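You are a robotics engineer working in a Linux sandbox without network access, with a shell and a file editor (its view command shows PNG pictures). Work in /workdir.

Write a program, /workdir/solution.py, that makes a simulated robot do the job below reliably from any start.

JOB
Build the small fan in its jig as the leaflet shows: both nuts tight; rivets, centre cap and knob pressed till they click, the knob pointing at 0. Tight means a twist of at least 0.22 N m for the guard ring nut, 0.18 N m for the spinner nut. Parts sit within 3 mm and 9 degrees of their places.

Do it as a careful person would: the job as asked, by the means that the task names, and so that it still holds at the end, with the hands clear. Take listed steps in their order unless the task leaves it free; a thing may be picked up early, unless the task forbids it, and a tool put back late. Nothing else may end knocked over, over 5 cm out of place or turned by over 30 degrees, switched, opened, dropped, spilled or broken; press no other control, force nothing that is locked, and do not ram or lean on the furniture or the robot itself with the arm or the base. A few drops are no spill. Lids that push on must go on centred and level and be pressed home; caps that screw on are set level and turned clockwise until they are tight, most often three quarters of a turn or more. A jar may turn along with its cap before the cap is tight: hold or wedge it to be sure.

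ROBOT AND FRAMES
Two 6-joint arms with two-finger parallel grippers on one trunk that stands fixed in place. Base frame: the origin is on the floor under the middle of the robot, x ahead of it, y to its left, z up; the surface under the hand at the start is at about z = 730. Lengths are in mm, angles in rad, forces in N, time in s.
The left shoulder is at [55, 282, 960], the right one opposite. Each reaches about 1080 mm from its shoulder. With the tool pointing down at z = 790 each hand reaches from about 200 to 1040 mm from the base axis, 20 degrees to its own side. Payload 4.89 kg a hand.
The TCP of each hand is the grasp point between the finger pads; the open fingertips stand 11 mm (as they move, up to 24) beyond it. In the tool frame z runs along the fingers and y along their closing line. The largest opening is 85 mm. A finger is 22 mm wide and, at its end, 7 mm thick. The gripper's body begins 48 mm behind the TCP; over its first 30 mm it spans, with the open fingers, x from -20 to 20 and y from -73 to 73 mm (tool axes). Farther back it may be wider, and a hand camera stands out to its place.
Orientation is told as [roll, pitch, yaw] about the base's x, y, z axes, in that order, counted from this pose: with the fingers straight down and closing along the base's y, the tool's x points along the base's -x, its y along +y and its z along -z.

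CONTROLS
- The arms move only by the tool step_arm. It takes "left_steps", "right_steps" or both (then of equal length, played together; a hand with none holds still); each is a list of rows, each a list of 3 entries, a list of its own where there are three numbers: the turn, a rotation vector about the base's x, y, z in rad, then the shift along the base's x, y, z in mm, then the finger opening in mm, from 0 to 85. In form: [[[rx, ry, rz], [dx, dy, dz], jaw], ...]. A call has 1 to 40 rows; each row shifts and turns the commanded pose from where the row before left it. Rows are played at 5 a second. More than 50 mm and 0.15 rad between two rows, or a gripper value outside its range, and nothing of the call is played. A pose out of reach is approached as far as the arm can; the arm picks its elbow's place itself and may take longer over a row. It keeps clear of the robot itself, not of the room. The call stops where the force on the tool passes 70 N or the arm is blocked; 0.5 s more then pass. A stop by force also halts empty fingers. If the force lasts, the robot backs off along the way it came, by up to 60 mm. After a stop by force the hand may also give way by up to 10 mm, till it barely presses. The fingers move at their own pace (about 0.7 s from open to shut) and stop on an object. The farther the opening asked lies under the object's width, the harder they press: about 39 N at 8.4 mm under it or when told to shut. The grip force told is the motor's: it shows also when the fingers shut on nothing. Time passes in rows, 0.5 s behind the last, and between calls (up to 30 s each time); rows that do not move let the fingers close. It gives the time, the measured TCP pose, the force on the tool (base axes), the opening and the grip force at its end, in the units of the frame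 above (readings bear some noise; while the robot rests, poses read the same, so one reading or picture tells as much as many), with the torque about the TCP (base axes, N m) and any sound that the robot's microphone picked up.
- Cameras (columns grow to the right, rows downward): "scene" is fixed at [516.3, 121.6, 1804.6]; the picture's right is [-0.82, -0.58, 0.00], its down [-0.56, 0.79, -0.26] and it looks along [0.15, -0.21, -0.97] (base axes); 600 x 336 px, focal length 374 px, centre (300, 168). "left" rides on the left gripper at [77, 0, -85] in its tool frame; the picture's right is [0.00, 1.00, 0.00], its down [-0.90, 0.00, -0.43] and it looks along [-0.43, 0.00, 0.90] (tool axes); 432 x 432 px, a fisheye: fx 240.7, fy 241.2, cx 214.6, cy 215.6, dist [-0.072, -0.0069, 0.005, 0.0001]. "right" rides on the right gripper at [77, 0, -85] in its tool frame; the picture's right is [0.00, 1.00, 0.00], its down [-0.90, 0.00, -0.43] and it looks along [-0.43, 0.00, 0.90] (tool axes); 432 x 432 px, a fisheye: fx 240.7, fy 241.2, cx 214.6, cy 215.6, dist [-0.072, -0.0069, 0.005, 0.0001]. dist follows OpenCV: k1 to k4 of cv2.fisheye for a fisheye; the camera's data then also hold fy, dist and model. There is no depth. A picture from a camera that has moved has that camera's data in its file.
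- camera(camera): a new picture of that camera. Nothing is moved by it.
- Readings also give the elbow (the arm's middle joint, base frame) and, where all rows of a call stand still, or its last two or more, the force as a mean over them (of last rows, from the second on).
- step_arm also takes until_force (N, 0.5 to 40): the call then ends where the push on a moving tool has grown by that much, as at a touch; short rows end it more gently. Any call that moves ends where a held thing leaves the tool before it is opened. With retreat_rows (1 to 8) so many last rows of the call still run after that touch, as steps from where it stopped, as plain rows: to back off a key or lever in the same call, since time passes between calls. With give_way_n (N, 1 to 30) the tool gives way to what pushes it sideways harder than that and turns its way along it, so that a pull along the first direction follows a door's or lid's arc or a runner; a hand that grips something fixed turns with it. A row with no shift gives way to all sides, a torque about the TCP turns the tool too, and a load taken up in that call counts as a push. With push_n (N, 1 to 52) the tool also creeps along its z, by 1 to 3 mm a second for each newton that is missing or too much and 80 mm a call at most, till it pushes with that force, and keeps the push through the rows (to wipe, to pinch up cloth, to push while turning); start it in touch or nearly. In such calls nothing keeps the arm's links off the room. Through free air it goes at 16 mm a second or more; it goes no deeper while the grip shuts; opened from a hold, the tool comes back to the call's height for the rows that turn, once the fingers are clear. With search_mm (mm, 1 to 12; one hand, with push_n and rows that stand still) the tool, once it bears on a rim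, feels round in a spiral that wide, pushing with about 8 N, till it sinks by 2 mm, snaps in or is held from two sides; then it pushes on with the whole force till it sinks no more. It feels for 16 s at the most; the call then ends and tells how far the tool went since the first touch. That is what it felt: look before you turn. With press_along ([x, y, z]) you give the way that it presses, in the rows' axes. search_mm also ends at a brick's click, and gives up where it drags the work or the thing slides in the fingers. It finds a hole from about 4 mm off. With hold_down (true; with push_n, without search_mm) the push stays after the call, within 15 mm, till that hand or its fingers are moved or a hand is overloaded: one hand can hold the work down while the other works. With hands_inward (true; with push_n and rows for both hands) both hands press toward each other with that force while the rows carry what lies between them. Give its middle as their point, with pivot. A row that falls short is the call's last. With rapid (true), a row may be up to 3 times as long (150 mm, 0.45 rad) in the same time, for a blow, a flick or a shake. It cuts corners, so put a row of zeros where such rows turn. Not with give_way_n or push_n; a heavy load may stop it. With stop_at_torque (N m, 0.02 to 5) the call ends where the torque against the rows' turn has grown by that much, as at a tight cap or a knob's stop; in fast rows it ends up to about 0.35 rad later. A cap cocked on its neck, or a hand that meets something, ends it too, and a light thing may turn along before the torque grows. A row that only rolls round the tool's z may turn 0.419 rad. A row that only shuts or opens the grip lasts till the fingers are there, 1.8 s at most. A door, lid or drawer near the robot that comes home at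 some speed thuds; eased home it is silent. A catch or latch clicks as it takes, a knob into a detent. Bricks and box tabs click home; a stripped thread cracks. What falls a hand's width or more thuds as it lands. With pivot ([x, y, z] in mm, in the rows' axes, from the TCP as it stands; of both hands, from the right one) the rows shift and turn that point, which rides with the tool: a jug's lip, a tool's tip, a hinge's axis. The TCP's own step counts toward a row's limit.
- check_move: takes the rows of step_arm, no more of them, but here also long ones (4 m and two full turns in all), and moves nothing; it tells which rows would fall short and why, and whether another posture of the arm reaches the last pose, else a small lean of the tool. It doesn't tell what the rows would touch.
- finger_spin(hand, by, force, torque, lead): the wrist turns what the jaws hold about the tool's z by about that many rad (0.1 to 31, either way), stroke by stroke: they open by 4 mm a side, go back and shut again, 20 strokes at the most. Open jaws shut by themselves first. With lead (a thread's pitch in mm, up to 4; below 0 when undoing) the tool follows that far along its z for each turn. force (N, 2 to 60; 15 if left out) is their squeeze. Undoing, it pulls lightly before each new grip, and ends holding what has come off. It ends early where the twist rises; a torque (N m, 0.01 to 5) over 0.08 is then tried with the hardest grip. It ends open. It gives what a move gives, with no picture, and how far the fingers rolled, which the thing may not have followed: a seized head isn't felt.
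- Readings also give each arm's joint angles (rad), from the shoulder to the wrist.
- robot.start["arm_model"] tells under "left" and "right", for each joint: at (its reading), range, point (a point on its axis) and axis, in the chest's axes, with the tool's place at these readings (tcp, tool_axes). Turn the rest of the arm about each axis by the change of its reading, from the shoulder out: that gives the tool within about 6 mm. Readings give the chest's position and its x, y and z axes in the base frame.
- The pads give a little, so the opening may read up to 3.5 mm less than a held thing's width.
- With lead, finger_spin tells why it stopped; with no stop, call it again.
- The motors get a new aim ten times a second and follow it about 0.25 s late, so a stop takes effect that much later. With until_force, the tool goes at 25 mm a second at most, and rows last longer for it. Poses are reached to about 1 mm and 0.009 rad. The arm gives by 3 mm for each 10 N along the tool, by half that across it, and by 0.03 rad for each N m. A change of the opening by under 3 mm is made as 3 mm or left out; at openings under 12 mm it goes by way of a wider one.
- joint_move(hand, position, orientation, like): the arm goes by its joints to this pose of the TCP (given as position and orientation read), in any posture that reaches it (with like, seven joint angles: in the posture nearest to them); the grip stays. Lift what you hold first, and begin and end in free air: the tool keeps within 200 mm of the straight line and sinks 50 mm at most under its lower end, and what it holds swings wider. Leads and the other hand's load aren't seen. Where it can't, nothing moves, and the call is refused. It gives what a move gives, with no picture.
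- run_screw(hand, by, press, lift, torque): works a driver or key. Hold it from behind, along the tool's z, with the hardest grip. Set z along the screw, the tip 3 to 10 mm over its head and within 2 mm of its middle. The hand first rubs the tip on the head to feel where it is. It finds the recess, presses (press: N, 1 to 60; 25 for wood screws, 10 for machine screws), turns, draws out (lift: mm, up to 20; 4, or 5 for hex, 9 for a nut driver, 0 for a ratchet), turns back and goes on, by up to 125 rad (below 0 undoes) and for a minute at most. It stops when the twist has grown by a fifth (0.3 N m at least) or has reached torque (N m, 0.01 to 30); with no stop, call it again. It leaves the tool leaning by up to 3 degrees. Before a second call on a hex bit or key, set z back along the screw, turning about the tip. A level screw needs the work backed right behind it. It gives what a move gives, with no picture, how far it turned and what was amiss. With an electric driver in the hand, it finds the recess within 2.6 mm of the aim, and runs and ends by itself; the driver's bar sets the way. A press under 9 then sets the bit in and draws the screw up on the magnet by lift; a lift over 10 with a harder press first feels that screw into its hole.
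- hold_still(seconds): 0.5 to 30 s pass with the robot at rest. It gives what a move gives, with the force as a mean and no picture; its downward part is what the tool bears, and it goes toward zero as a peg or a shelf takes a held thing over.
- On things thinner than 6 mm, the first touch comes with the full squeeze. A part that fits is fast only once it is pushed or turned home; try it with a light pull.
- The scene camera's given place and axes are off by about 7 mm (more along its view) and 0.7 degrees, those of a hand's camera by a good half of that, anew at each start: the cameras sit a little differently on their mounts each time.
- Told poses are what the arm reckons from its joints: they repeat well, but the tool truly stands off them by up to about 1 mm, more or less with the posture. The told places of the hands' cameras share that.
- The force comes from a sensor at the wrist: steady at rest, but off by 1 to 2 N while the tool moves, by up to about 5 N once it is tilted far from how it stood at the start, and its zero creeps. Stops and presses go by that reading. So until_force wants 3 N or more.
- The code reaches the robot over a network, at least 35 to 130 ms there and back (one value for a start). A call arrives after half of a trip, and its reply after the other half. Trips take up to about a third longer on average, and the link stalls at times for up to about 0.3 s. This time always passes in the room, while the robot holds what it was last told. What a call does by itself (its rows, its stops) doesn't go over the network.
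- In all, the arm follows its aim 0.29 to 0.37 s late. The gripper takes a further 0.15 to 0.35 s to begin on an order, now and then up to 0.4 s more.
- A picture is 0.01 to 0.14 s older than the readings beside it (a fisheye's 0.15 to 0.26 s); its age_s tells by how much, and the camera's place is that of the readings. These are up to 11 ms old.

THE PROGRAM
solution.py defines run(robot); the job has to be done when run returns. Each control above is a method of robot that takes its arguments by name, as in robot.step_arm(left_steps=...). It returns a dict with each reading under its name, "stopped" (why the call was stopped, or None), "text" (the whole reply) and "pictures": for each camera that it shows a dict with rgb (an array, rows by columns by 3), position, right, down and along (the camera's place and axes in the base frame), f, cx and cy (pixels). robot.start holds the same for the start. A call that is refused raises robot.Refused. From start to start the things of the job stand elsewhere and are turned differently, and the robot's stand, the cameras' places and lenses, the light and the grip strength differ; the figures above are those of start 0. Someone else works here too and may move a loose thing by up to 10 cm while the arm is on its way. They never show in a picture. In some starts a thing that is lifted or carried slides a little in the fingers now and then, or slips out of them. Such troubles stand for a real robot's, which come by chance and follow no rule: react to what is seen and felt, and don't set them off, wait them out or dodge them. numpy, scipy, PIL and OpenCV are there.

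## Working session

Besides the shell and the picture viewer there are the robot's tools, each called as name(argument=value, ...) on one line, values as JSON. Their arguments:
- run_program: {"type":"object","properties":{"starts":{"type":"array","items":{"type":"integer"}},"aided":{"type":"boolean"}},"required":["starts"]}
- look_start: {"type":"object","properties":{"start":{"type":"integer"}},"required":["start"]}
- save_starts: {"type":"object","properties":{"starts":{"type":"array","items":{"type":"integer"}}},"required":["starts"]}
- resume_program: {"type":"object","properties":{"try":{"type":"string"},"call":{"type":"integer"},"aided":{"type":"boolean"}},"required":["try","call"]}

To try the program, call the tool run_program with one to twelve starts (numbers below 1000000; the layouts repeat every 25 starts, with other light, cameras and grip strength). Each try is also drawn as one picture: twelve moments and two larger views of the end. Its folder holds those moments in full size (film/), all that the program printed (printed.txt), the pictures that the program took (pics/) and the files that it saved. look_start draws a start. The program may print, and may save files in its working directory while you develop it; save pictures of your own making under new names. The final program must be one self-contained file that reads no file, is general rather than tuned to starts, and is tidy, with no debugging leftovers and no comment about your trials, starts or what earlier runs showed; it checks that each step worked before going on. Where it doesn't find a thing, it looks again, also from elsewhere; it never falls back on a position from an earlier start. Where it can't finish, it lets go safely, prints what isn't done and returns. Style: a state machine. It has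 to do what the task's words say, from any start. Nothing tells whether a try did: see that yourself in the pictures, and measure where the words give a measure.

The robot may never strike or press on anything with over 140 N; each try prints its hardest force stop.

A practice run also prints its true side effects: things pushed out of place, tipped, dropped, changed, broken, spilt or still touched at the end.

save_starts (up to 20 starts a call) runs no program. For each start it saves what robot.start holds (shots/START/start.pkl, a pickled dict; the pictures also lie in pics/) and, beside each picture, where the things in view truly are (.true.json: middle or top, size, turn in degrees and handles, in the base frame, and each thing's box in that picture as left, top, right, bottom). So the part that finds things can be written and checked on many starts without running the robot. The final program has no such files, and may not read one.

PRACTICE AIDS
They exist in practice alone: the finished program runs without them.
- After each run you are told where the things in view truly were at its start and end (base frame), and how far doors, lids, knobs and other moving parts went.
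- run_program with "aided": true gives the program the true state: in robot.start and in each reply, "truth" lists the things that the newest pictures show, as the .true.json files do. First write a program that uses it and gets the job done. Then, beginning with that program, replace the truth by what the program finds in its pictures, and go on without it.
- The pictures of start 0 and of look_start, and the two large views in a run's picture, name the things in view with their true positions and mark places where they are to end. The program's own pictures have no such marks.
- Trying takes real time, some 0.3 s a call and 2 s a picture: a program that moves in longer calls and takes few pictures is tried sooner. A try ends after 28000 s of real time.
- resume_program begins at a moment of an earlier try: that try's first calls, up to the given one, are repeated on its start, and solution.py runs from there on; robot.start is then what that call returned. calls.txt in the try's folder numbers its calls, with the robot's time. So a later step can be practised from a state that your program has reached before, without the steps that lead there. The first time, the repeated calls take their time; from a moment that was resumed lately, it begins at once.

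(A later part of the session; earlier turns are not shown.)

```bash
cd /workdir && cat src/c_vision.py src/d_jig.py
```

```text
# ---------------------------------------------------------------- pictures and edge fitting

Edge = namedtuple("Edge", "feature points outward along")
LEAST_STEP = {"light": 0.18, "dark": 0.18, "green": 0.07, "grey": 0.09, "lime": 0.07, "black": 0.2, "any": 0.1}


class View:
    """A fisheye picture with the pose of its camera and of the tool that carries it."""

    def __init__(self, picture, hand):
        self.rgb = picture["rgb"]
        self.focal = np.array([picture["f"], picture["fy"]])
        self.centre = np.array([picture["cx"], picture["cy"]])
        self.dist = np.array(picture["dist"])
        left, _, right = np.linalg.svd(np.array([picture["right"], picture["down"], picture["along"]]).T)
        self.told = pose(picture["position"], left @ right)
        self.place(nudged(self.told, hand.mount))
        self.tool, self.opening = hand.at, hand.width
        colour = cv2.GaussianBlur(self.rgb.astype(np.float32), (0, 0), 0.6) + 6
        r, g, b = colour.transpose(2, 0, 1)
        total = r + g + b
        self.features = {"light": np.log(total), "dark": -np.log(total), "grey": 3 * (b - r) / total,
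                         "green": 3 * (g - (r + b) / 2) / total, "lime": 3 * (g - r) / total,
                         "black": -np.log(np.maximum(1.8 * r - b, 0.4 * r))}
        self.free = self.unhidden()
        wood = (self.free > 0) & (self.features["lime"] < -0.1)
        for name, low, high in (("grey", 0.12, 0.36), ("green", 0.1, 0.3)):
            over = self.features[name] - (np.median(self.features[name][wood]) if wood.any() else 0.0)
            self.features[name + "ness"] = np.clip((over - low) / (high - low), 0, 1)

    def place(self, camera):
        self.camera, self.eye = camera, camera[:3, 3]

    def project(self, points, camera=None):
        camera = self.camera if camera is None else camera
        q = (np.asarray(points, float) - camera[:3, 3]) @ camera[:3, :3]
        off = np.hypot(q[..., 0], q[..., 1]) + 1e-9
        angle = np.arctan2(off, q[..., 2])
        bent = angle * (1 + angle ** 2 * np.polyval(self.dist[::-1], np.minimum(angle, 1.4) ** 2))
        return q[..., :2] * (bent / off)[..., None] * self.focal + self.centre

    def unhidden(self):
        """1 where the picture shows the room: inside the lens's circle and not behind the fingers."""
        height, width = self.rgb.shape[:2]
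        free = np.zeros((height, width), np.uint8)
        cv2.circle(free, tuple(int(v) for v in self.centre), 232, 1, -1)
        tip, half = fingertip(self.opening), self.opening / 2
        blocks = [[(x, s * y, z) for x in (-deep, deep) for y in ys for z in zs]
                  for s in (-1, 1) for deep, ys, zs in (
                      (12, (half - 0.5, half + 8.5), (tip + 0.5, tip - 38)),
                      (11, (half + 2, half + 15), (tip - 16, tip - 38)),
                      (15, (half + 2, half + 25), (tip - 34, tip - 60)),
                      (20, (0, half + 33), (-52, -84)))]
        for block in blocks:
            self.blot(free, apply(self.tool, block))
        return cv2.erode(free, np.ones((5, 5), np.uint8), borderValue=0)

    def blot(self, free, points):
        outline = cv2.convexHull(self.project(points).astype(np.float32))
        cv2.fillConvexPoly(free, np.round(outline).astype(np.int32), 0)

    def past(self, points):
        """This view, without what is hidden behind the body that the points span."""
        view, free = copy(self), np.ones_like(self.free)
        self.blot(free, points)
        view.free = self.free & cv2.erode(free, np.ones((5, 5), np.uint8))
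        return view

    def sample(self, feature, pixels):
        return map_coordinates(self.features[feature], [pixels[..., 1], pixels[..., 0]], order=1, mode="nearest")

    def fall(self, feature, inner, outer):
        """How much the feature falls from the inner pixels to the outer; "any" is any change of colour."""
        if feature != "any":
            return self.sample(feature, inner) - self.sample(feature, outer)
        return np.sqrt(sum((weight * self.fall(name, inner, outer)) ** 2
                           for name, weight in (("light", 0.6), ("grey", 1.0), ("green", 1.0))))

    def shows(self, pixels):
        return map_coordinates(self.free, [pixels[..., 1], pixels[..., 0]], order=0, cval=0) > 0

    def normals(self, T, edge):
        """The edge's pixels, and unit vectors across it that point to the outside."""
        pixels = self.project(apply(T, edge.points))
        along = unit(self.project(apply(T, edge.points + 0.1 * edge.along)) - pixels)
        across = along[:, ::-1] * [1, -1]
        outward = self.project(apply(T, edge.points + 0.1 * edge.outward)) - pixels
        return pixels, across * np.sign(np.sum(across * outward, 1))[:, None]

    def seek(self, T, edge, reach, offset=0.0):
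        """Where the feature falls most steeply across the edge, within reach pixels of it."""
        pixels, across = self.normals(T, edge)
        pixels = pixels + offset
        steps = np.arange(-reach - 1, reach + 1.01, 0.25)
        scan = pixels[:, None] + steps[:, None] * across[:, None]
        fall, steps = self.fall(edge.feature, scan[:, :-6], scan[:, 6:]), steps[3:-3]
        best = np.argmax(fall * np.exp(-0.5 * (steps / (1.5 * reach)) ** 2), 1)
        peak = fall[np.arange(len(best)), best]
        weight = np.clip(fall - 0.6 * peak[:, None], 0, None) * (np.abs(steps - steps[best][:, None]) <= 1.5)
        found = pixels + across * (weight @ steps / (weight.sum(1) + 1e-9))[:, None]
        seen = self.shows(pixels) & self.shows(found)
        good = seen & (peak > LEAST_STEP[edge.feature]) & (best > 0) & (best < len(steps) - 1)
        return found, across, good, seen

    def response(self, T, edges, offsets):
        """How well the picture bears out the edges (0 to 1), for each of the pixel offsets."""
        total, count = np.zeros(len(offsets)), 0
        for edge in edges:
            pixels, across = self.normals(T, edge)
            at = pixels[None] + offsets[:, None]
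            fall = self.fall(edge.feature, at - 1.2 * across, at + 1.2 * across)
            total += (np.clip(fall / (3 * LEAST_STEP[edge.feature]), -0.3, 1) * self.shows(at)).sum(1)
            count += self.shows(pixels).sum()
        return total / max(count, 12)

    def best_offset(self, T, edges, reach, stride=1.0):
        """The shift in the picture that suits the edges best, and how well."""
        steps = np.arange(-reach, reach + 0.1, stride)
        offsets = np.stack(np.meshgrid(steps, steps), -1).reshape(-1, 2)
        scores = self.response(T, edges, offsets)
        return offsets[np.argmax(scores)], scores.max()

    def plan(self, T, half, cell, features):
        """The features on the plane z = 0 of T as square maps (first index x), and where they are seen."""
        steps = np.arange(-half, half + 0.01, cell)
        x, y = np.meshgrid(steps, steps, indexing="ij")
        points = apply(T, np.stack([x, y, 0 * x], -1))
        pixels = self.project(points)
        return [self.sample(name, pixels) for name in features], self.shows(pixels), points


def circle(feature, centre, radius, count, inward=False):
    """A level circle whose inside (or, with inward, whose outside) is rich in the feature."""
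    angles = (np.arange(count) + 0.5) * 2 * np.pi / count
    radial = heading(angles)
    return Edge(feature, centre + radius * radial, -radial if inward else radial, heading(angles + np.pi / 2))


def segment(feature, start, end, outward, count):
    start, end = np.array(start, float), np.array(end, float)
    share = (np.arange(count)[:, None] + 0.5) / count
    return Edge(feature, start + share * (end - start), np.tile(np.array(outward, float), (count, 1)),
                np.tile(unit(end - start), (count, 1)))


def polygon(feature, corners, spacing, closed=True):
    """The sides of a nearly level polygon that is rich in the feature; corners run anticlockwise."""
    corners = np.array(corners, float)
    sides = list(zip(corners, np.roll(corners, -1, 0)))
    return [segment(feature, a, b, np.cross(unit(b - a), UP), max(1, round(np.linalg.norm(b - a) / spacing)))
            for a, b in (sides if closed else sides[:-1])]


def subset(edge, keep):
    return Edge(edge.feature, edge.points[keep], edge.outward[keep], edge.along[keep])


def joined(edges):
    """One edge for each feature."""
    names = sorted({edge.feature for edge in edges if len(edge.points)})
    return [Edge(name, *(np.vstack([edge[k] for edge in edges if edge.feature == name]) for k in (1, 2, 3)))
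            for name in names]


def repeated(edges, times):
    """The edges at each of `times` equal turns about z."""
    turns = [turn([0, 0, 2 * np.pi * k / times]) for k in range(times)]
    return [Edge(edge.feature, *(part @ R.T for part in edge[1:])) for R in turns for edge in edges]


def drum(feature, radius, bottom, top, eye, count=48):
    """The outline of an upright cylinder as seen from the eye."""
    edges = []
    for z, face_seen in ((top, eye[2] > top), (bottom, eye[2] < bottom)):
        rim = circle(feature, UP * z, radius, count)
        wall_seen = np.sum(rim.outward * (eye - rim.points), 1) > 0
        outward = rim.outward if face_seen else rim.outward * 0 + UP * np.sign(z - (top + bottom) / 2)
        edges.append(subset(rim._replace(outward=outward), wall_seen != face_seen))
    return edges + flanks(feature, (radius, bottom), (radius, top), eye, 2 * np.pi * radius / count)


def flanks(feature, lower, upper, eye, spacing):
    """The two sides of a steep cone between two rings (radius, height), as seen from the eye."""
    away = np.hypot(eye[0], eye[1])
    if away < 1.5 * upper[0]:
        return []
    count = max(2, int((upper[1] - lower[1]) / spacing * away / np.linalg.norm(eye)))
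    sides = [heading(np.arctan2(eye[1], eye[0]) + sign * np.arccos(upper[0] / away)) for sign in (-1, 1)]
    return [segment(feature, side * lower[0] + UP * lower[1], side * upper[0] + UP * upper[1], side, count)
            for side in sides]


def beside(edges, eye, radius, bottom, top):
    """The parts of the edges that are seen neither before nor behind an upright cylinder."""
    kept = []
    for edge in edges:
        ray = edge.points - eye
        limits = np.sort((np.array([bottom, top]) - eye[2]) / (ray[:, 2:] + 1e-9), 1)
        nearest = np.clip(-(ray[:, :2] @ eye[:2]) / (np.sum(ray[:, :2] ** 2, 1) + 1e-9), *limits.T)
        kept.append(subset(edge, np.linalg.norm(eye[:2] + nearest[:, None] * ray[:, :2], axis=1) > radius))
    return kept


def solve(misses, sigma, start, scale):
    """Robust Gauss-Newton: the parameters that make the misses (pixels) small, given their priors."""
    x, sigma = np.array(start, float), np.asarray(sigma, float)
    for _ in range(3):
        miss = misses(x)
        slope = np.stack([(misses(x + 1e-3 * step) - miss) / 1e-3 for step in np.diag(sigma)], 1)
        weight = 1 / (1 + (miss / scale) ** 2) / 0.6 ** 2
        normal = slope.T @ (slope * weight[:, None]) + np.eye(len(x))
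        x = x - sigma * np.linalg.solve(normal, slope.T @ (weight * miss) + x / sigma)
    return x


def fit(views, shape, guess, sigma, reaches=(4, 3, 2, 1.5), search=0, about=None):
    """The pose near the guess at which the shape's edges lie on those of the views, and the share that does.

    shape(eye) gives the edges that are seen from a place in the shape's frame.  sigma tells how far
    the pose may differ from the guess, along and about the axes of the pose `about` (else its own).
    With search, each view is first scanned that many pixels around the guess.
    """
    about = guess if about is None else about
    inner, x, share = inverse(about) @ guess, np.zeros(6), 0.0
    for number, reach in enumerate(reaches):
        T, sought, seen_count = nudged(about, x) @ inner, [], 0
        for view in views:
            edges = joined(shape(apply(inverse(T), view.eye)))
            offset = view.best_offset(T, edges, search)[0] if search and number == 0 else 0.0
            for edge in edges:
                found, across, good, seen = view.seek(T, edge, reach, offset)
                sought.append((view, edge.points[good], found[good], across[good]))
                seen_count += seen.sum()

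        def misses(step):
            moved = nudged(about, step) @ inner
            return np.concatenate([np.sum((view.project(apply(moved, points)) - found) * across, 1)
                                   for view, points, found, across in sought])

        if sum(len(item[1]) for item in sought) < 8:
            return T, 0.0
        x = solve(misses, sigma, x, 0.3 * (reach + (search if number == 0 else 0)))
        share = np.sum(np.abs(misses(x)) < 0.9) / max(seen_count, 20)
    return nudged(about, x) @ inner, float(share)


def disc_mean(image, radius, inner=-1.0):
    """The mean of the map over a disc (or ring) around each cell; radii are in cells."""
    steps = np.arange(-int(radius), int(radius) + 1)
    away = np.hypot(*np.meshgrid(steps, steps))
    kernel = ((away <= radius) & (away > inner)).astype(np.float32)
    return cv2.filter2D(image.astype(np.float32), -1, kernel / kernel.sum(), borderType=cv2.BORDER_CONSTANT)


def peaks(score, spacing, least, most=4):
    """The highest cells of the map, no two of them nearer than the spacing."""
    score, found = cv2.GaussianBlur(score.astype(np.float32), (0, 0), 1.0), []
    while len(found) < most and score.max() > least:
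        found.append(np.unravel_index(np.argmax(score), score.shape))
        cv2.circle(score, (int(found[-1][1]), int(found[-1][0])), int(spacing), 0.0, -1)
    return found


# ---------------------------------------------------------------- the jig

BOARD_TOP, BOARD_X, BOARD_Y = 9.0, (-225.0, 115.0), 400.0
TABLE_FRONT, WALL_Y = -262.0, -600.0
MOTOR_TOP, MOTOR_RADIUS = 83.0, 43.3
DIAL, DIAL_RADIUS = np.array([-168.0, 0.0, 45.7]), 32.2
POST_TOP, POST_CIRCLE = 125.0, 121.5
POST_ANGLES = np.pi / 4 + np.arange(4) * np.pi / 2
RACK_TOP = 23.0
RACK_HOLES = [(x, y) for x in (-149.5, -194.5) for y in (-335.0, -378.0)]
HOLDERS = [(-211.5, -105.5 - 78.0 * k, 17.5) for k in range(3)]
# What is fixed, as boxes (x from, x to, y from, y to, top) and as rings (x, y, inner, outer radius, top).
FIXED_BOXES = np.array([(TABLE_FRONT, 900, -900, 900, 0), (*BOARD_X, -BOARD_Y, BOARD_Y, BOARD_TOP),
                        (-208, -136, -393, -320, RACK_TOP), *((x - 8, x + 15, y - 8, y + 8, 25) for x, y, _ in HOLDERS),
                        (-180, -156, -60, 60, 26), (-14, 14, -60, 60, 28),
                        (170, 900, -900, 900, 110), (230, 900, -900, 900, 300)])
FIXED_RINGS = np.array([(0, 0, 0, 46, MOTOR_TOP + 1), (0, 0, 28, 33, 89), (0, 0, 0, 12, 99), (0, 0, 0, 8, 116),
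                        (0, 0, 0, 3, 130), (-60, 0, 0, 22, 50), (-100, 0, 0, 36, 48), (-135, 0, 0, 42, 46),
                        (-168, 0, 0, 44, 46), (-168, 0, 0, 3, 58),
                        *((*(POST_CIRCLE * heading(a)[:2]), 0, 10, POST_TOP) for a in POST_ANGLES)])


def on_board(x, y):
    return (x > BOARD_X[0]) & (x < BOARD_X[1]) & (np.abs(y) < BOARD_Y)


def jig_shape(eye):
    holes = [circle("dark", heading(a) * POST_CIRCLE + UP * POST_TOP, 4.9, 12) for a in POST_ANGLES]
    return [circle("grey", UP * MOTOR_TOP, MOTOR_RADIUS, 48), circle("green", DIAL, DIAL_RADIUS, 48), *holes]


def spot_jig(view, table):
    """The jig's pose from one picture: a green dial in a white base, and the motor's face beside it."""
    middle = view.eye + [110, 0, 0]
    (green, grey), seen, points = view.plan(pose([*middle[:2], table + DIAL[2]]), 330, 3.0, ("lime", "grey"))
    pale = np.clip(grey + 0.45, 0, 0.3) / 0.3 * seen
    leafy = np.clip(green / 0.15, 0, 1) * seen
    score = disc_mean(leafy, 9) * disc_mean(pale * (1 - leafy), 14, 11.5)
    best = (0.0, None)
    for cell in peaks(score, 15, 0.15):
        guesses = [pose([*points[cell][:2], table], yaw=yaw) @ pose(-DIAL * [1, 1, 0])
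                   for yaw in np.arange(-0.6, 0.61, 0.03)]
        guess = max(guesses, key=lambda T: view.response(T, jig_shape(None), np.zeros((1, 2)))[0])
        T, share = fit([view], jig_shape, guess, [10, 10, 8, 0.01, 0.01, 0.05], (6, 4, 3, 2), search=5)
        best = max(best, (share, T), key=lambda item: item[0])
    return best[1] if best[0] > 0.45 else None


def calibrate(views_by_hand, jig):
    """Each camera's true seat on its hand, and the jig's pose, from pictures taken at different turns."""
    edges = joined(jig_shape(None))
    views = [(k, view) for k, group in enumerate(views_by_hand) for view in group]
    mount_sigma, jitter_sigma = [5, 5, 5, 0.01, 0.01, 0.01], [0.2, 0.2, 0.2, 0.0005, 0.0005, 0.0005]
    hands = len(views_by_hand)
    sigma = np.r_[[20, 20, 10, 1e-4, 1e-4, 0.05], mount_sigma * hands, jitter_sigma * len(views)]
    x = np.zeros(len(sigma))

    def cameras(x):
        steps = x[6:].reshape(-1, 6)
        return [nudged(view.told, steps[k] + steps[hands + n]) for n, (k, view) in enumerate(views)]

    for number, reach in enumerate((5, 4, 3, 2, 1.5)):
        T, sought = nudged(jig, x[:6]), []
        for n, ((_, view), camera) in enumerate(zip(views, cameras(x))):
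            view.place(camera)
            offset = view.best_offset(T, edges, 18)[0] if number == 0 else 0.0
            for edge in edges:
                found, across, good, _ = view.seek(T, edge, reach, offset)
                sought.append((n, edge.points[good], found[good], across[good]))

        def misses(x):
            T, placed = nudged(jig, x[:6]), cameras(x)
            return np.concatenate([np.sum((views[n][1].project(apply(T, points), placed[n]) - found) * across, 1)
                                   for n, points, found, across in sought])

        x = solve(misses, sigma, x, 6.0 if number == 0 else 0.3 * reach)
    borne_out = np.sum(np.abs(misses(x)) < 0.7) / (len(views) * sum(len(edge.points) for edge in edges))
    T = nudged(jig, x[:6])
    return x[6:6 + 6 * hands].reshape(-1, 6), pose(T[:3, 3], yaw=yaw_of(T)), borne_out
```

```bash
cd /workdir && cat src/e_parts.py
```

```text
# ---------------------------------------------------------------- the parts

# tool: the tool's pose in the part's frame.  short: how far above its seat the part may be let go.
Grasp = namedtuple("Grasp", "cost tool width short", defaults=(0.0,))


def pinch(point, yaw, lean, width, side=0.0):
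    """The tool's pose with the point on the line of its fingertips, that far to the camera's side."""
    return tool_pose(point, yaw, lean) @ pose([-side, 0, -fingertip(width)])


class Part:
    """A round part that is held by its sides.  Its frame lies in the middle of its underside."""

    folds = 0            # it looks the same after each of so many turns; 0 for any turn
    leans = (0.0, 0.02, 0.1, -0.1, 0.2, -0.2, 0.3, -0.3)
    offset = np.zeros(3)  # from half its height to the middle of its bulk
    give = (8, 8, 0.6, 0.02, 0.02, 0.3)  # how far it may lie from a guess
    viewing = 150.0      # how far the camera keeps from it for a close look
    play = 0.06          # how far it may turn about the tool's axis as the fingers shut

    def __init__(self, name, colour, radius, height, width, lowest):
        self.name, self.colour, self.radius, self.height = name, colour, radius, height
        self.width, self.lowest = width, lowest
        self.middle = UP * height / 2 + self.offset

    def outline(self, eye):
        return drum(self.colour, self.radius - 0.2, 0, self.height, eye) + self.crown(self.radius - 0.3, eye)

    def crown(self, radius, eye):
        """The stretch of its top's rim that is seen against its own side."""
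        rim = circle("any", UP * self.height, radius, 36)
        return [subset(rim, np.sum(rim.outward * unit(eye - rim.points), 1) > 0.12)]

    def marks(self, eye):
        """The edges that tell how it is turned."""
        return []

    def shape(self, eye):
        return self.outline(eye) + self.marks(eye)

    def pattern(self, mean):
        """How much a spot looks like it; mean(feature, inner, outer, z) is that of a ring around the spot."""
        return mean("greenness", 0, 21, self.height) - mean("greenness", 29, 34, self.height / 2)

    def plane(self):
        """The height at which the pattern is looked for."""
        return self.height

    def body(self):
        """Points that span it."""
        rim = heading(np.arange(12) * np.pi / 6) * self.radius
        return np.vstack([rim, rim + UP * self.height])

    def stack(self, P):
        """The room that it takes, as upright rings."""
        centre = apply(P, self.middle)
        radius = self.radius + self.height / 2 * np.sin(tilt_of(P))
        return [(*centre[:2], 0, radius, apply(P, self.body())[:, 2].max())]

    def turns(self, P):
        count = self.folds or 24
        return [P @ pose(yaw=2 * np.pi * k / count) for k in range(count)]

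    def grasps(self, P):
        yaws = np.arange(0, 2 * np.pi / self.folds - 0.01, np.pi / 12) if self.folds else [0.0]
        return [Grasp(abs(lean), pinch(UP * (self.lowest + (11 - abs(20 * lean)) * np.sin(abs(lean))),
                                       yaw, lean, self.width, 20 * lean), self.width)
                for lean in self.leans for yaw in yaws]

    def rests(self, floor, P):
        """The poses in which it may be set down on the floor (a level pose) when it now lies at P."""
        return [floor @ pose(yaw=yaw_of(P))]

    def settled(self, P):
        """How it lies after it has been let go at P."""
        return P

    def guesses(self, cell, spot):
        """How it may lie, seen at the spot: flat, or sloping from the board's edge down to the table."""
        x, y, _ = apply(inverse(cell.jig), spot)
        around = heading(np.arange(180) * np.pi / 90)
        borne = on_board(x + self.radius * around[:, 0], y + self.radius * around[:, 1])
        beyond = self.radius * np.cos(np.pi * borne.mean())
        poses = [cell.in_jig([x, y, level]) for level, likely in (
            (BOARD_TOP, beyond < 2.2), (0.0, beyond > self.radius - 3)) if likely]
        if beyond > 0.3 and borne.any():
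            slope = 0.4
            for _ in range(6):
                overhang = self.radius + (beyond - self.height / 2 * np.sin(slope)) / np.cos(slope)
                slope = np.arcsin(min(0.7, BOARD_TOP / overhang))
            middle = pose([x, y, self.radius * np.sin(slope) + self.height / 2 * np.cos(slope)],
                          turn(unit(np.cross(around[borne].sum(0), UP)) * slope))
            poses.append(cell.jig @ middle @ pose(-self.middle))
        return poses


class RingNut(Part):
    def outline(self, eye):
        return drum(self.colour, self.radius, 0, self.height, eye, 32) + [
            circle(self.colour, UP * self.height, 12.6, 32, inward=True)]

    def pattern(self, mean):
        return mean("greyness", 14, 19, 14) - np.maximum(mean("greyness", 0, 5, 7), mean("greyness", 27, 32, 7))


class Hub(Part):
    folds = 3

    def marks(self, eye):
        z = self.height
        slot = polygon("dark", [(19, 5.25, z), (10.3, 5.25, z), (10.3, -5.25, z), (19, -5.25, z)], 2.5, False)
        bore = segment("dark", (4.4, -6, z), (4.4, 6, z), (1, 0, 0), 6)
        return repeated([*slot, bore], 3)

    def pattern(self, mean):
        return super().pattern(mean) * np.clip((mean("light", 20, 23, 18) - mean("light", 0, 18, 18)) / 0.1, 0, 1)


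class Cap(Part):
    def pattern(self, mean):
        holes = mean("light", 19, 22, 16) - mean("light", 0, 18, 16)
        return super().pattern(mean) * np.clip(2 - holes / 0.05, 0, 1)


class Spinner(Part):
    def outline(self, eye):
        return (beside(drum("grey", self.radius, 0, 2.5, eye), eye, 16.0, 2.5, self.height)
                + beside(drum("grey", 15.7, 2.5, self.height, eye, 36), eye, self.radius + 0.5, 0, 2.5)
                + self.crown(13.6, eye))

    def pattern(self, mean):
        whiteness = np.clip(2 + (mean("light", 0, 13, 21) - mean("light", 27, 32, 3)) / 0.2, 0, 1)
        solid = np.minimum(mean("greyness", 0, 8, 14), mean("greyness", 15, 19, 3))
        return whiteness * solid - mean("greyness", 27, 32, 3)

    def plane(self):
        return 8.0


class Knob(Part):
    folds = 1

    def outline(self, eye):
        return drum("grey", 15.0, 0, self.height - 1.5, eye, 40) + self.crown(13.6, eye)

    def marks(self, eye):
        return polygon("light", [(-1.3, -4.3, self.height), (13, 0, self.height), (-1.3, 4.3, self.height)], 1.5)

    def pattern(self, mean):
        return mean("greyness", 0, 12, 16) - mean("greyness", 19, 24, 8)


class Guard(Part):
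    """The basket and the grille: each has a rim with four tabs."""

    folds = 4
    viewing = 240.0
    give = (16, 16, 3, 0.03, 0.03, 0.3)
    tab_reach, hole_circle = 132.0, 120.6

    def tabs(self):
        return heading(POST_ANGLES) * self.hole_circle

    def body(self):
        rings = [heading(np.arange(24) * np.pi / 12) * radius + UP * z for radius, z in self.underside]
        return np.vstack([*rings, heading(POST_ANGLES) * self.tab_reach + UP * self.tab_floor])

    def stack(self, P):
        base = P[2, 3] + self.radius * np.sin(tilt_of(P))
        return ([(*P[:2, 3], inner, outer, base + top) for inner, outer, top in self.profile]
                + [(*tab[:2], 0, 14, base + self.tab_top) for tab in apply(P, self.tabs())])

    def tab_edges(self, colour, half, z):
        corners = [(self.radius + 3, -half, z), (self.tab_reach, -half, z), (self.tab_reach, half, z),
                   (self.radius + 3, half, z)]
        edges = [*polygon(colour, corners, 5, False),
                 circle("any", np.array([self.hole_circle, 0, self.tab_floor]), 3.3, 8, inward=True)]
        R = turn(UP * np.pi / 4)
        return repeated([Edge(edge.feature, *(part @ R.T for part in edge[1:])) for edge in edges], 4)

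    def guesses(self, cell, spot):
        return [pose([*spot[:2], cell.jig[2, 3] + BOARD_TOP])]


class Basket(Guard):
    play = 0.01
    tab_floor, tab_top = 44.0, 50.0
    underside = ((43, 0), (80, 10), (110, 33))
    profile = ((0, 46, 3), (46, 75, 12), (75, 95, 26), (95, 110, 45))

    def outline(self, eye):
        rim = circle("grey", UP * 45, self.radius, 60)
        return [subset(rim, np.sum(rim.outward * (eye - rim.points), 1) < 0),
                circle("any", UP * 3, 13.0, 20, inward=True), circle("grey", UP * 3, 43.0, 24)]

    def marks(self, eye):
        pins = repeated([circle("any", np.array([30.5, 0, 3]), 3.0, 6, inward=True)], 4)
        return pins + self.tab_edges("grey", 13.0, 47.0)

    def pattern(self, mean):
        return mean("greyness", 17, 40, 3) - np.maximum(mean("greyness", 0, 8, 2), mean("greyness", 70, 100, 15))

    def plane(self):
        return 3.0

    def grasps(self, P):
        return [Grasp(abs(lean) + abs(angle), pinch(heading(angle) * 108 + UP * 35, angle + flip, lean, 3.0), 3.0)
                for lean in (0.0, 0.15, -0.15) for angle in (0.0, np.pi / 12, -np.pi / 12)
                for flip in (np.pi / 2, -np.pi / 2)]


class Grille(Guard):
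    tab_floor, tab_top = 3.0, 3.0
    underside = ((110, 0),)
    profile = ((0, 21, 43), (21, 80, 26), (80, 97, 21), (97, 104, 15), (104, 110, 9))

    def outline(self, eye):
        return drum("green", self.radius, 0, 8.5, eye, 72) + [circle("any", UP * self.height, 20.0, 24)]

    def marks(self, eye):
        return self.tab_edges("green", 8.8, 2.0)

    def pattern(self, mean):
        return 1.5 * (mean("greenness", 104, 110, 6) - mean("greenness", 115, 121, 6))

    def plane(self):
        return 6.0


class Blade(Part):
    """Its frame lies under the middle of its foot, with x along the rib."""

    folds = 1
    offset = np.array([53.0, 0.0, -2.5])
    viewing = 140.0
    play = 0.01

    def plate(self):
        half = np.array([28.0, 28.4, 31.3, 31.9, 29.5, 27.4, 26.8, 27.9])
        points = [53, 0, 0] + heading(np.radians(np.arange(-140, 141, 20))) * np.r_[half[:0:-1], half][:, None]
        return points + UP * (4.5 + 0.29 * points[:, 1:2])

    def foot(self, eye):
        """The foot's top with the root of the rib, and those upright edges that stand against the background."""
        z = self.height
        corners = [(4, 1.4, z), (4, 5, z), (-4, 5, z), (-4, -5, z), (4, -5, z), (4, -1.4, z)]
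        edges = polygon("any", corners, 1.2, False)
        edges += [segment("any", (5, s * 1.4, z), (14, s * 1.4, z), (0, s, 0), 5) for s in (-1, 1)]
        if eye[0] < -20 and abs(eye[1]) < 15:
            edges += [segment("lime", (-4, s * 5, 3), (-4, s * 5, z), (0, s, 0), 4) for s in (-1, 1)]
        return edges

    def outline(self, eye):
        return self.foot(eye) + polygon("green", self.plate(), 4, False)

    def pattern(self, mean):
        return mean("greenness", 0, 24, 5) - mean("greenness", 35, 40, 5)

    def plane(self):
        return 13.0

    def root(self):
        """Points that span the foot and the root of the rib."""
        return np.array([(x, s * y, z) for x, y in ((-4, 5), (4, 5), (25, 2)) for s in (-1, 1) for z in (0, self.height)])

    def body(self):
        return np.vstack([self.plate(), self.root()])

    def stack(self, P):
        top = apply(P, self.body())[:, 2].max()
        return [(*apply(P, [x, 0, 8])[:2], 0, radius, top) for x, radius in ((0, 7), (14, 8), (32, 19), (53, 30))]

    def grasps(self, P):
        return [Grasp(abs(lean), pinch([23, 0, self.lowest + 7 * np.sin(abs(lean))], 0, lean, self.width), self.width)
                for lean in (0.0, 0.08, 0.16, 0.24)]

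    def guesses(self, cell, spot):
        held = [cell.in_jig(place) for place in HOLDERS]
        near = [P for P in held if np.linalg.norm((apply(P, self.middle) - spot)[:2]) < 14]
        loose = pose([*spot[:2], cell.jig[2, 3] + BOARD_TOP + 6.5])
        return near or [loose @ pose(yaw=yaw) @ pose(-self.middle) for yaw in np.arange(0, 2 * np.pi, 0.12)]


class Rivet(Part):
    """Its frame lies at the tip of its shank, with z toward the head."""

    offset = UP * 5.0
    give = (8, 8, 0.7, 0.04, 0.04, 0.3)
    viewing = 135.0
    play = 0.02

    def outline(self, eye):
        shank = (flanks("black", (2.8, 4.5), (2.8, 12), eye, 1.1) + flanks("black", (1.5, 1.2), (2.8, 4.5), eye, 1.1)
                 + drum("black", 1.3, 0.9, 1.2, eye, 8)[1:2])
        return beside(drum("black", 7.0, 12, 24, eye, 28), eye, 3.2, 0, 12) + beside(shank, eye, 7.6, 11.5, 24.5)

    def pattern(self, mean):
        darker = np.clip((mean("black", 0, 5, 17) - mean("black", 13, 18, 17)) / 0.8, 0, 1)
        return darker * np.clip(2 * mean("greyness", 0, 5, 17), 0, 1)

    def plane(self):
        return 9.0

    def body(self):
        rim = heading(np.arange(8) * np.pi / 4)
        return np.vstack([rim * radius + UP * z for radius, z in ((2, 0), (7, 12), (7, 24))])

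    def stack(self, P):
        head, shank = apply(P, [UP * 18, UP * 5])
        lying = np.sin(tilt_of(P))
        return [(*head[:2], 0, 7 + 2 * lying, head[2] + 7), (*shank[:2], 0, 3 + 2 * lying, shank[2] + 5)]

    def guesses(self, cell, spot):
        x, y, _ = apply(inverse(cell.jig), spot)
        poses = [cell.in_jig([*hole, RACK_TOP - 12]) for hole in RACK_HOLES if np.hypot(x - hole[0], y - hole[1]) < 14]
        belly = np.array([(2.8, 0, 2), (2.8, 0, 6), (2.8, 0, 10), (7, 0, 15), (7, 0, 21),
                          *((0, y, z) for y in (-7, 7) for z in (12, 24))])
        for level in {BOARD_TOP * on_board(x + dx, y + dy) for dx in (-5, 5) for dy in (-5, 5)}:
            poses.append(self.lying(cell.in_jig([x, y, level]), np.pi))
            for yaw in np.arange(24) * np.pi / 12:
                for tilt in (1.59, 1.75, 1.9, 2.05, 2.2):
                    P = self.lying(cell.in_jig([x, y, level], yaw), tilt)
                    if np.all(apply(P, belly)[:, 2] > cell.ground(apply(P, belly), (), -2.5) - 1.0):
                        poses.append(P)
                        break
        return poses

    def lying(self, floor, tilt):
        """The rivet with its head on the floor, its belly (x) down and its shank toward the floor's -x."""
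        return floor @ pose(UP * 7 * (np.sin(tilt) - np.cos(tilt)), turn([0, tilt, 0])) @ pose(-self.middle)

    def rests(self, floor, P):
        tilt = 2.05 if tilt_of(P) > 2.6 else 1.59
        return [self.lying(floor @ pose(yaw=yaw), tilt) for yaw in np.arange(8) * np.pi / 4]

    def settled(self, P):
        floor = apply(P, self.middle) - UP * 7 * (np.sin(tilt_of(P)) - np.cos(tilt_of(P)))
        return self.lying(pose(floor, yaw=np.arctan2(P[1, 2], P[0, 2])), 1.59)

    def turns(self, P):
        if 0.5 < tilt_of(P) < 2.6:
            return [P @ pose(yaw=np.arctan2(-P[2, 1], -P[2, 0]))]
        return super().turns(P)

    def grasps(self, P):
        tilt, head = tilt_of(P), self.width
        if tilt <= 0.5:
            return [Grasp(abs(lean) + 0.02 * abs(side), pinch(
                UP * (self.lowest + (11 - abs(side)) * np.sin(abs(lean))), 0, lean, head, side), head, 2.5)
                for lean, side in ((0, 0), (0, 4), (0, -4), (0.15, 4), (0.3, 6), (0.4, 7), (0.5, 7), (0.6, 7), (-0.3, -6))]
        if tilt >= 2.6:
            return [Grasp(0.0, pinch(UP * 22, yaw, np.pi, head, side), head) for side in (6.5, -6.5) for yaw in (0, np.pi)]
        # Upright pinches: cost, the height on the axis that is gripped, the pads' offset, their turn, the width.
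        ways = [(0.3 + 0.02 * abs(off), 18.0, [off, 0], skew, head) for off in (0, -5, 5, 9, 12) for skew in (0, 0.25, -0.25)]
        ways += [(0.9, 8.0, [off, 0], skew, 5.6) for off in (-8.5, -12) for skew in (0, 0.25, -0.25)]
        ways += [(0.7 + 0.03 * abs(off), 12.4, [0, off], np.pi / 2 + skew, 23.2)
                 for off in (0, 6, -6, 8, -8) for skew in (0, 0.2, -0.2) if tilt < 1.72]
        grasps = [Grasp(cost + 2 * abs(skew - (width > 20) * np.pi / 2) + 0.12 * (4.8 - depth),
                        pose(UP * z, turn([0, -tilt, 0])) @ pinch([*off, -depth], skew + flip, 0, width), width)
                  for cost, z, off, skew, width in ways for depth in (4.8, 2.0) for flip in (0, np.pi)]
        return grasps + [Grasp(0.0, pinch([4.8, 0, 26], yaw, lean, head), head, 7.0)
                         for yaw, lean in ((0, np.pi / 2), (np.pi, -np.pi / 2))]


BASKET = Basket("basket", "grey", 109.3, 50.0, 3.0, 35.0)
RING_NUT = RingNut("guard ring nut", "grey", 21.2, 14.0, 42.5, 5.0)
HUB = Hub("hub", "green", 24.5, 18.0, 49.0, 6.0)
BLADE = Blade("blade", "green", 30.0, 14.5, 2.8, 9.6)
SPINNER = Spinner("spinner nut", "grey", 21.0, 21.0, 31.0, 7.0)
GRILLE = Grille("grille", "green", 109.3, 43.0, 40.0, 31.0)
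RIVET = Rivet("rivet", "black", 7.0, 24.0, 14.0, 16.0)
CAP = Cap("centre cap", "green", 24.5, 16.0, 49.0, 4.0)
KNOB = Knob("knob", "grey", 16.0, 16.0, 32.0, 4.0)
```

```bash
cd /workdir && cat src/f_find.py src/g_cell.py src/h_plan.py
```

```text
# ---------------------------------------------------------------- finding the parts

Found = namedtuple("Found", "part pose trust")
LEAST_TRUST = 0.4


def spots(cell, view, part):
    """The places in the view that look like the part, best first."""
    size, reach = (1.5 if part is RIVET else 2.0 if part.radius < 50 else 3.0), min(part.radius, 40.0)
    names = ("greyness", "greenness", "light", "black")
    centre = [*(view.eye + view.camera[:3, 2] * 120)[:2], cell.jig[2, 3] + BOARD_TOP + part.plane()]
    half = (0.8 if part is RIVET else 1.0) * (view.eye[2] - centre[2]) + part.radius
    maps, seen, points = view.plan(pose(centre), min(360.0, half), size, names)
    x, y, _ = np.moveaxis(apply(inverse(cell.jig), points), -1, 0)

    def mean(name, inner, outer, _):
        ring = outer / size, inner / size - (inner == 0)
        known = seen & ((x > TABLE_FRONT) | (inner < reach))
        return disc_mean(maps[names.index(name)] * known, *ring) / np.maximum(disc_mean(known, *ring), 0.2)

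    in_sight = disc_mean(seen, part.radius / size) > (0.5 if isinstance(part, Guard) else 0.85)
    score = part.pattern(mean) * in_sight * (x > TABLE_FRONT - 12) * (x < 170) * (np.abs(y) < -WALL_Y - 30)
    return [points[k] for k in peaks(score, 1.5 * reach / size, 0.25, 8 if part is RIVET else 4)]


def likeness(view, part, P):
    """How well the colours in and around the part, at that pose, are those of its pattern."""
    def mean(name, inner, outer, z):
        radii = np.sqrt(np.linspace(inner ** 2, outer ** 2, 7)[1::2])
        ring = (radii[:, None, None] * heading(np.arange(30) * np.pi / 15)).reshape(-1, 3)
        centre = part.middle * [1, 1, 0] + UP * z
        points = apply(P, centre) + ring if part is RIVET else apply(P, centre + ring)
        pixels = view.project(points)
        seen = view.shows(pixels)
        return view.sample(name, pixels[seen]).mean() if seen.any() else 0.0

    return float(np.clip(part.pattern(mean) / 0.55, 0, 1))


def locate(views, part, guesses, search, give=None):
    """The part's pose that the views bear out best, starting from the guesses."""
    def promise(P):
        return sum(view.best_offset(P, joined(part.outline(apply(inverse(P), view.eye))), search, 2.0)[1]
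                   for view in views)

    give = give or part.give
    best = Found(part, pose(), 0.0)
    for guess in sorted(guesses, key=promise, reverse=True)[:3]:
        about = pose(apply(guess, part.middle))
        P, share = fit(views, part.outline, guess, give, (5, 4, 3, 2, 1.5), search, about)
        if part.marks(views[0].eye):
            P = max((P @ pose(yaw=yaw) for yaw in np.arange(0, 2 * np.pi / part.folds, min(0.07, 2.5 / part.radius))),
                    key=lambda T: sum(view.best_offset(T, joined(part.marks(view.eye)), 0)[1] for view in views))
            P, share = fit(views, part.shape, P, give, (3, 2, 1.5), about=pose(apply(P, part.middle)))
        trust = share * np.mean([likeness(view, part, P) for view in views])
        best = max(best, Found(part, P, trust), key=lambda found: found.trust)
    return best


def centre_of(found):
    return apply(found.pose, found.part.middle)


def distinct(candidates, least):
    """The most trusted of the candidates, such that no two take the same room."""
    kept = []
    for found in sorted(candidates, key=lambda found: -found.trust):
        if found.trust > least and all(
                np.linalg.norm((centre_of(found) - centre_of(other))[:2]) > 0.7 * (found.part.radius + other.part.radius)
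                for other in kept):
            kept.append(found)
    return kept


def things_in(cell, view, parts):
    """The parts of these kinds that lie loose in the view."""
    return [locate([view], part, part.guesses(cell, spot), 6) for part in parts for spot in spots(cell, view, part)]


# ---------------------------------------------------------------- the work cell

SWEEP = [(-130, 170), (-110, 330), (-130, -170), (-170, -350), (10, -280), (10, 280), (-120, 470), (-120, -470)]


class Cell:
    """Both hands, the jig's pose and what stands in the way; moves through free air."""

    def __init__(self, robot):
        self.left, self.right = Hand(robot, "left", robot.start), Hand(robot, "right", robot.start)
        self.jig = pose([800.0, -50.0, 730.0])
        self.loose, self.built = [], []
        self.unseen = 170.0      # how high things may stand where nobody has looked yet

    def in_jig(self, position, yaw=0.0):
        return self.jig @ pose(position, yaw=yaw)

    def hand_for(self, point):
        return self.left if apply(inverse(self.jig), point)[1] > 0 else self.right

    # ---- room

    def rings(self, without=None):
        """The room that the parts take."""
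        return [ring for found in self.loose + self.built if found is not without
                for ring in found.part.stack(found.pose)]

    def ground(self, points, rings, margin=0.0):
        """The height of whatever stands under each point, or within margin of it."""
        fixed = np.c_[apply(self.jig, FIXED_RINGS[:, :3])[:, :2], FIXED_RINGS[:, 2:] + [0, 0, self.jig[2, 3]]]
        cx, cy, inner, outer, top = np.vstack([fixed, np.reshape(rings, (-1, 5))]).T
        away = np.hypot(points[:, :1] - cx, points[:, 1:2] - cy)
        on_rings = (away < outer + margin) & ((away > inner - margin) | (inner == 0))
        x, y, _ = apply(inverse(self.jig), points).T[..., None]
        near, far, right, left, high = FIXED_BOXES.T
        on_boxes = (x > near - margin) & (x < far + margin) & (y > right - margin) & (y < left + margin)
        high = self.jig[2, 3] + np.maximum(high, self.unseen)
        return np.maximum((on_rings * top).max(1), (on_boxes * high).max(1))

    def clearance(self, hand, T, opening, rings, margin, load=()):
        """How far the hand, with the load's points (tool frame), is above everything."""
        points = apply(T, np.vstack([hull(round(opening)), np.reshape(load, (-1, 3))]))
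        wrist = hand.reach.solve(T).wrist - UP * 65
        return min(np.min(points[:, 2] - self.ground(points, rings, margin)),
                   np.min(wrist[:, 2] - self.ground(wrist, rings, 60.0)))

    def off_wall(self, hand, T):
        """The spare room between the arm and the wall."""
        corners = apply(T, [(97, 0, -85), (0, 73, -48), (0, -73, -48), (0, 50, 12), (0, -50, 12)])
        y = apply(inverse(self.jig), np.vstack([hand.reach.solve(T).wrist, corners]))[:, 1]
        return min(y[:2].min() - 65, y[2:].min() - 20) - WALL_Y

    def reaches(self, hand, T):
        return min(hand.reach.solve(T)[:3]) > 3 and self.off_wall(hand, T) > 0

    def within_reach(self, hand, T):
        """The pose, shifted level till the arm reaches it."""
        inward = unit((hand.reach.base - T[:3, 3]) * [1, 1, 0])
        for _ in range(100):
            posture = hand.reach.solve(T)
            way = (posture.stretch < 2) * inward - (posture.room < 0) * inward + (self.off_wall(hand, T) < 0) * self.jig[:3, 1]
            if not way.any():
                break
            T = shifted(T, 3.0 * way)
        return T

    # ---- moves

    def crossing(self, hand, goal):
        """Poses from where the hand is to the goal, turning the way that its last joint allows."""
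        start = hand.aim
        normal = np.cross(start[:3, 2], goal[:3, 2])
        swing = unit(normal) * np.arctan2(np.linalg.norm(normal), start[:3, 2] @ goal[:3, 2])
        short = yaw_of((turn(swing) @ start[:3, :3]).T @ goal[:3, :3])
        for twist in (short, short - np.sign(short) * 2 * np.pi):
            count = int(max(2, distance(start, goal) / 25, np.hypot(twist, np.linalg.norm(swing)) / 0.11)) + 1
            path = [pose(start[:3, 3] + s * (goal - start)[:3, 3], turn(s * swing) @ start[:3, :3] @ turn(UP * s * twist))
                    for s in np.linspace(0, 1, count + 1)]
            if np.abs(np.diff([hand.reach.solve(T).roll for T in path])).max() < 2.0:
                break
        return path

    def travel(self, hand, goal, load=(), rest=2):
        """Go up as far as is needed, across, and down to the goal."""
        path, rings = self.crossing(hand, goal), self.rings()
        opening = max(hand.width, hand.jaw)
        lifts = np.array([max(0.0, 12.0 - self.clearance(hand, T, opening, rings, 16.0, load)) for T in path])
        heights = np.array([T[2, 3] for T in path])
        needed = maximum_filter(heights + lifts, 3, mode="nearest")
        roof = np.minimum(np.maximum.accumulate(needed), np.maximum.accumulate(needed[::-1])[::-1])
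        rows, last = [], hand.aim
        for T in [self.within_reach(hand, raised(T, lift)) for T, lift in zip(path, roof - heights)] + [goal]:
            if np.abs(T - last).max() > 1e-3:
                rows += hand.line(T, 40.0, last)
            last = T
        hand.glide(rows, rest)

    def park(self, hand):
        place = tool_pose([520.0, self.jig[1, 3] + (480.0 if hand is self.left else -330.0), 1060.0])
        if distance(hand.aim, place) > 60:
            self.travel(hand, place, rest=0)

    def take(self, hand):
        """Make room for this hand."""
        self.park(self.right if hand is self.left else self.left)
        return hand

    # ---- looking

    def look(self, hand, target, away, yaw=0.0, lean=-0.3):
        """A picture of the target from that far along the camera's axis, or from as near as is safe."""
        axes, rings = tool_pose([0, 0, 0], yaw, lean)[:3, :3], self.rings()
        for further in np.arange(away, away + 200, 8):
            T = self.within_reach(hand, pose(target - axes @ (CAMERA_PLACE + further * CAMERA_AXIS), axes))
            if self.clearance(hand, T, OPEN, rings, 16.0) > 12:
                break
        self.travel(self.take(hand), T)
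        if hand.width < OPEN - 3:
            hand.grip(OPEN)
        return hand.picture()

    def look_twice(self, hand, target, away, lean=-0.3):
        sides = sorted((-0.3 * away, 0.3 * away), key=lambda side: abs(target[1] + side - hand.aim[1, 3]))
        return [self.look(hand, target + [0, side, 0], away, lean=lean) for side in sides]

    def beside_fan(self, view):
        """The view without the fan and the jig's posts."""
        around = heading(np.arange(12) * np.pi / 6)
        bodies = [[(-168, 0, 43, 9), (-168, 0, 43, 46), (-60, 0, 22, 50)], [(0, 0, 46, 9), (0, 0, 46, 84), (0, 0, 3, 130)]]
        bodies += [[(x, y, 10, 9), (x, y, 10, POST_TOP)] for x, y, _ in heading(POST_ANGLES) * POST_CIRCLE]
        if len(self.built) > 1:
            bodies.append([(0, 0, 26, 176), (0, 0, 92, 130), (0, 0, 92, 100)])
        if len(self.built) > 7:
            bodies += [[(0, 0, 112, 136), (0, 0, 112, 120)]]
            bodies += [[(x, y, 14, 125), (x, y, 14, 145)] for x, y, _ in heading(POST_ANGLES) * POST_CIRCLE]
        for body in bodies:
            view = view.past(apply(self.jig, np.vstack([around * r + [x, y, z] for x, y, r, z in body])))
        return view

    def take_stock(self, view, wanted):
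        """Bring the list of loose parts up to date with the view; wanted tells how many there are of each."""
        view = self.beside_fan(view)

        def in_plain_sight(found):
            ray = unit(centre_of(found) - view.eye)
            return ray[2] < -0.87 and view.shows(view.project(apply(found.pose, found.part.body()))).all()

        kept = [found for found in self.loose if not in_plain_sight(found)]
        ranked = distinct(things_in(self, view, wanted) + kept, LEAST_TRUST)
        self.loose = [found for k, found in enumerate(ranked) if
                      sum(other.part is found.part for other in ranked[:k]) < wanted.get(found.part, 0) + (found.part is RIVET)]

    def survey(self):
        """Find the jig, and with it the true seats of both cameras."""
        hand, self.unseen = self.take(self.right), 170.0
        for place in ([600, -60, 1040], [680, -60, 1070], [600, 40, 1070], [600, -180, 1070]):
            self.travel(hand, tool_pose(place))
            jig = spot_jig(hand.picture(), self.jig[2, 3])
            if jig is not None:
                break
        else:
            raise Setback("the jig is not in sight")
        self.jig, self.unseen = pose([*jig[:2, 3], self.jig[2, 3]], yaw=yaw_of(jig)), 70.0
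        views = []
        for hand in (self.right, self.left):
            self.take(hand)
            views.append([])
            for place, yaw, lean in (([-75, 0, 250], 0, 0), ([-120, 0, 190], 0, 0.5), ([-80, 15, 210], 1.57, 0),
                                     ([-60, 0, 175], 0, -0.3), ([-80, -15, 210], -1.57, 0)):
                self.travel(hand, self.within_reach(hand, tool_pose(apply(self.jig, place), yaw, lean)))
                views[-1].append(hand.picture())
        mounts, jig, borne_out = calibrate(views, self.jig)
        if borne_out < 0.45:
            raise Setback("the pictures of the jig do not agree")
        (self.right.mount, self.left.mount), self.jig = mounts, jig


# ---------------------------------------------------------------- planning a grasp

Plan = namedtuple("Plan", "cost hand grasp pick opening goal")
APPROACH = 24.0
# Ways to come down on a part: what it costs, the room left beside other things, and beside the part.
APPROACHES = ((0.0, 5.0, 7.0), (0.3, 2.0, 4.0), (0.9, 0.7, 2.0))
LETTING_GO = 8.0


def backed(T, way):
    """The tool's pose that far up, but not across the closing line of its fingers."""
    return shifted(T, way * unit(UP - T[2, 1] * T[:3, 1]))


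def ranked(cell, hand, tools, headroom):
    """The numbers of the tool poses that the hand reaches from above, each with its cost, cheapest first."""
    costs = []
    for k, T in enumerate(tools):
        if cell.reaches(hand, T) and cell.reaches(hand, backed(T, headroom)):
            posture = hand.reach.solve(T)
            costs.append((0.06 * abs(posture.roll) + 0.3 * np.arccos(min(1.0, -T[2, 2]))
                          + 0.01 * max(0.0, 30 - min(posture[:3])), k))
    return sorted(costs)


def first_clear(cell, hand, tools, order, opening, rings, margin):
    for cost, k in order:
        if all(cell.clearance(hand, backed(tools[k], way), opening, rings, margin) > 1.2 for way in (0, 10)):
            return cost, k
    return np.inf, None


def plan_move(cell, found, goals, headroom, hands, straight=False, rings=None):
    """The cheapest grasp with which one of the hands takes the part to one of the goals, or None."""
    part, rings = found.part, cell.rings(without=found) if rings is None else rings
    lies, best = part.turns(found.pose), Plan(np.inf, *[None] * 5)
    for grasp in sorted(part.grasps(found.pose), key=lambda grasp: grasp.cost):
        if grasp.cost >= best.cost or (straight and grasp.cost > 0.03):
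            break
        picks, puts = [P @ grasp.tool for P in lies], [raised(P @ grasp.tool, grasp.short) for P in goals]
        for hand in hands:
            order = ranked(cell, hand, picks, APPROACH)
            if not order:
                continue
            put_cost, put = first_clear(cell, hand, puts, ranked(cell, hand, puts, headroom - grasp.short),
                                        grasp.width + LETTING_GO, rings, 1.2)
            base = grasp.cost + put_cost + 0.1 * (hand is not cell.hand_for(found.pose[:3, 3]))
            for extra, margin, gap in APPROACHES:
                if base + extra >= best.cost:
                    break
                opening = grasp.width + 2 * gap
                cost, pick = first_clear(cell, hand, picks, order, opening, rings, margin)
                if base + extra + cost < best.cost:
                    best = Plan(base + extra + cost, hand, grasp, picks[pick], opening, goals[put])
    return best if best.hand else None


def free_places(cell, found):
    """Level poses on free stretches of the board, nearest first."""
    part, inset, spacing = found.part, min(found.part.radius, 40.0) + 12, 45 if found.part is RIVET else 20
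    grid = np.array([(x, y, BOARD_TOP) for x in np.arange(BOARD_X[0] + inset, BOARD_X[1] - inset, spacing)
                     for y in np.arange(inset - BOARD_Y, BOARD_Y - inset, spacing)])
    places = apply(cell.jig, grid)
    room = part.radius + (45 if part is RIVET else 18)
    free = cell.ground(places, cell.rings(without=found), room) < places[:, 2] + 0.5
    return [pose(place) for place in sorted(places[free], key=lambda place: np.linalg.norm(place - centre_of(found)))]


def plan_halt(cell, found, goals, headroom, hands, straight):
    """A move to a free place from where the part can go on to one of the goals, or None."""
    part, rings = found.part, cell.rings(without=found)

    def roomy(P):
        plan = plan_move(cell, Found(part, part.settled(P), 1.0), goals, headroom, hands, straight, rings)
        return plan and plan.opening - plan.grasp.width > 13

    for floor in free_places(cell, found)[:8 if part is RIVET else 200]:
        onward = [P for P in part.rests(floor, found.pose) if roomy(P)]
        plan = onward and plan_move(cell, found, [T for P in onward for T in part.turns(P)], APPROACH, hands)
        if plan:
            return plan
    return None


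def plan_aside(cell, found):
    """A move to a free place well away from the guards' seat, or None."""
    places = [floor for floor in free_places(cell, found) if not under_guard(cell, floor[:3, 3], found.part.radius + 40)]
    plans = (plan_move(cell, found, [T for P in found.part.rests(floor, found.pose) for T in found.part.turns(P)],
                       APPROACH, [cell.left, cell.right]) for floor in places[:20])
    return next((plan for plan in plans if plan), None)


def under_guard(cell, point, margin):
    return np.linalg.norm((point - cell.jig[:3, 3])[:2]) < BASKET.radius + 25 + margin
```

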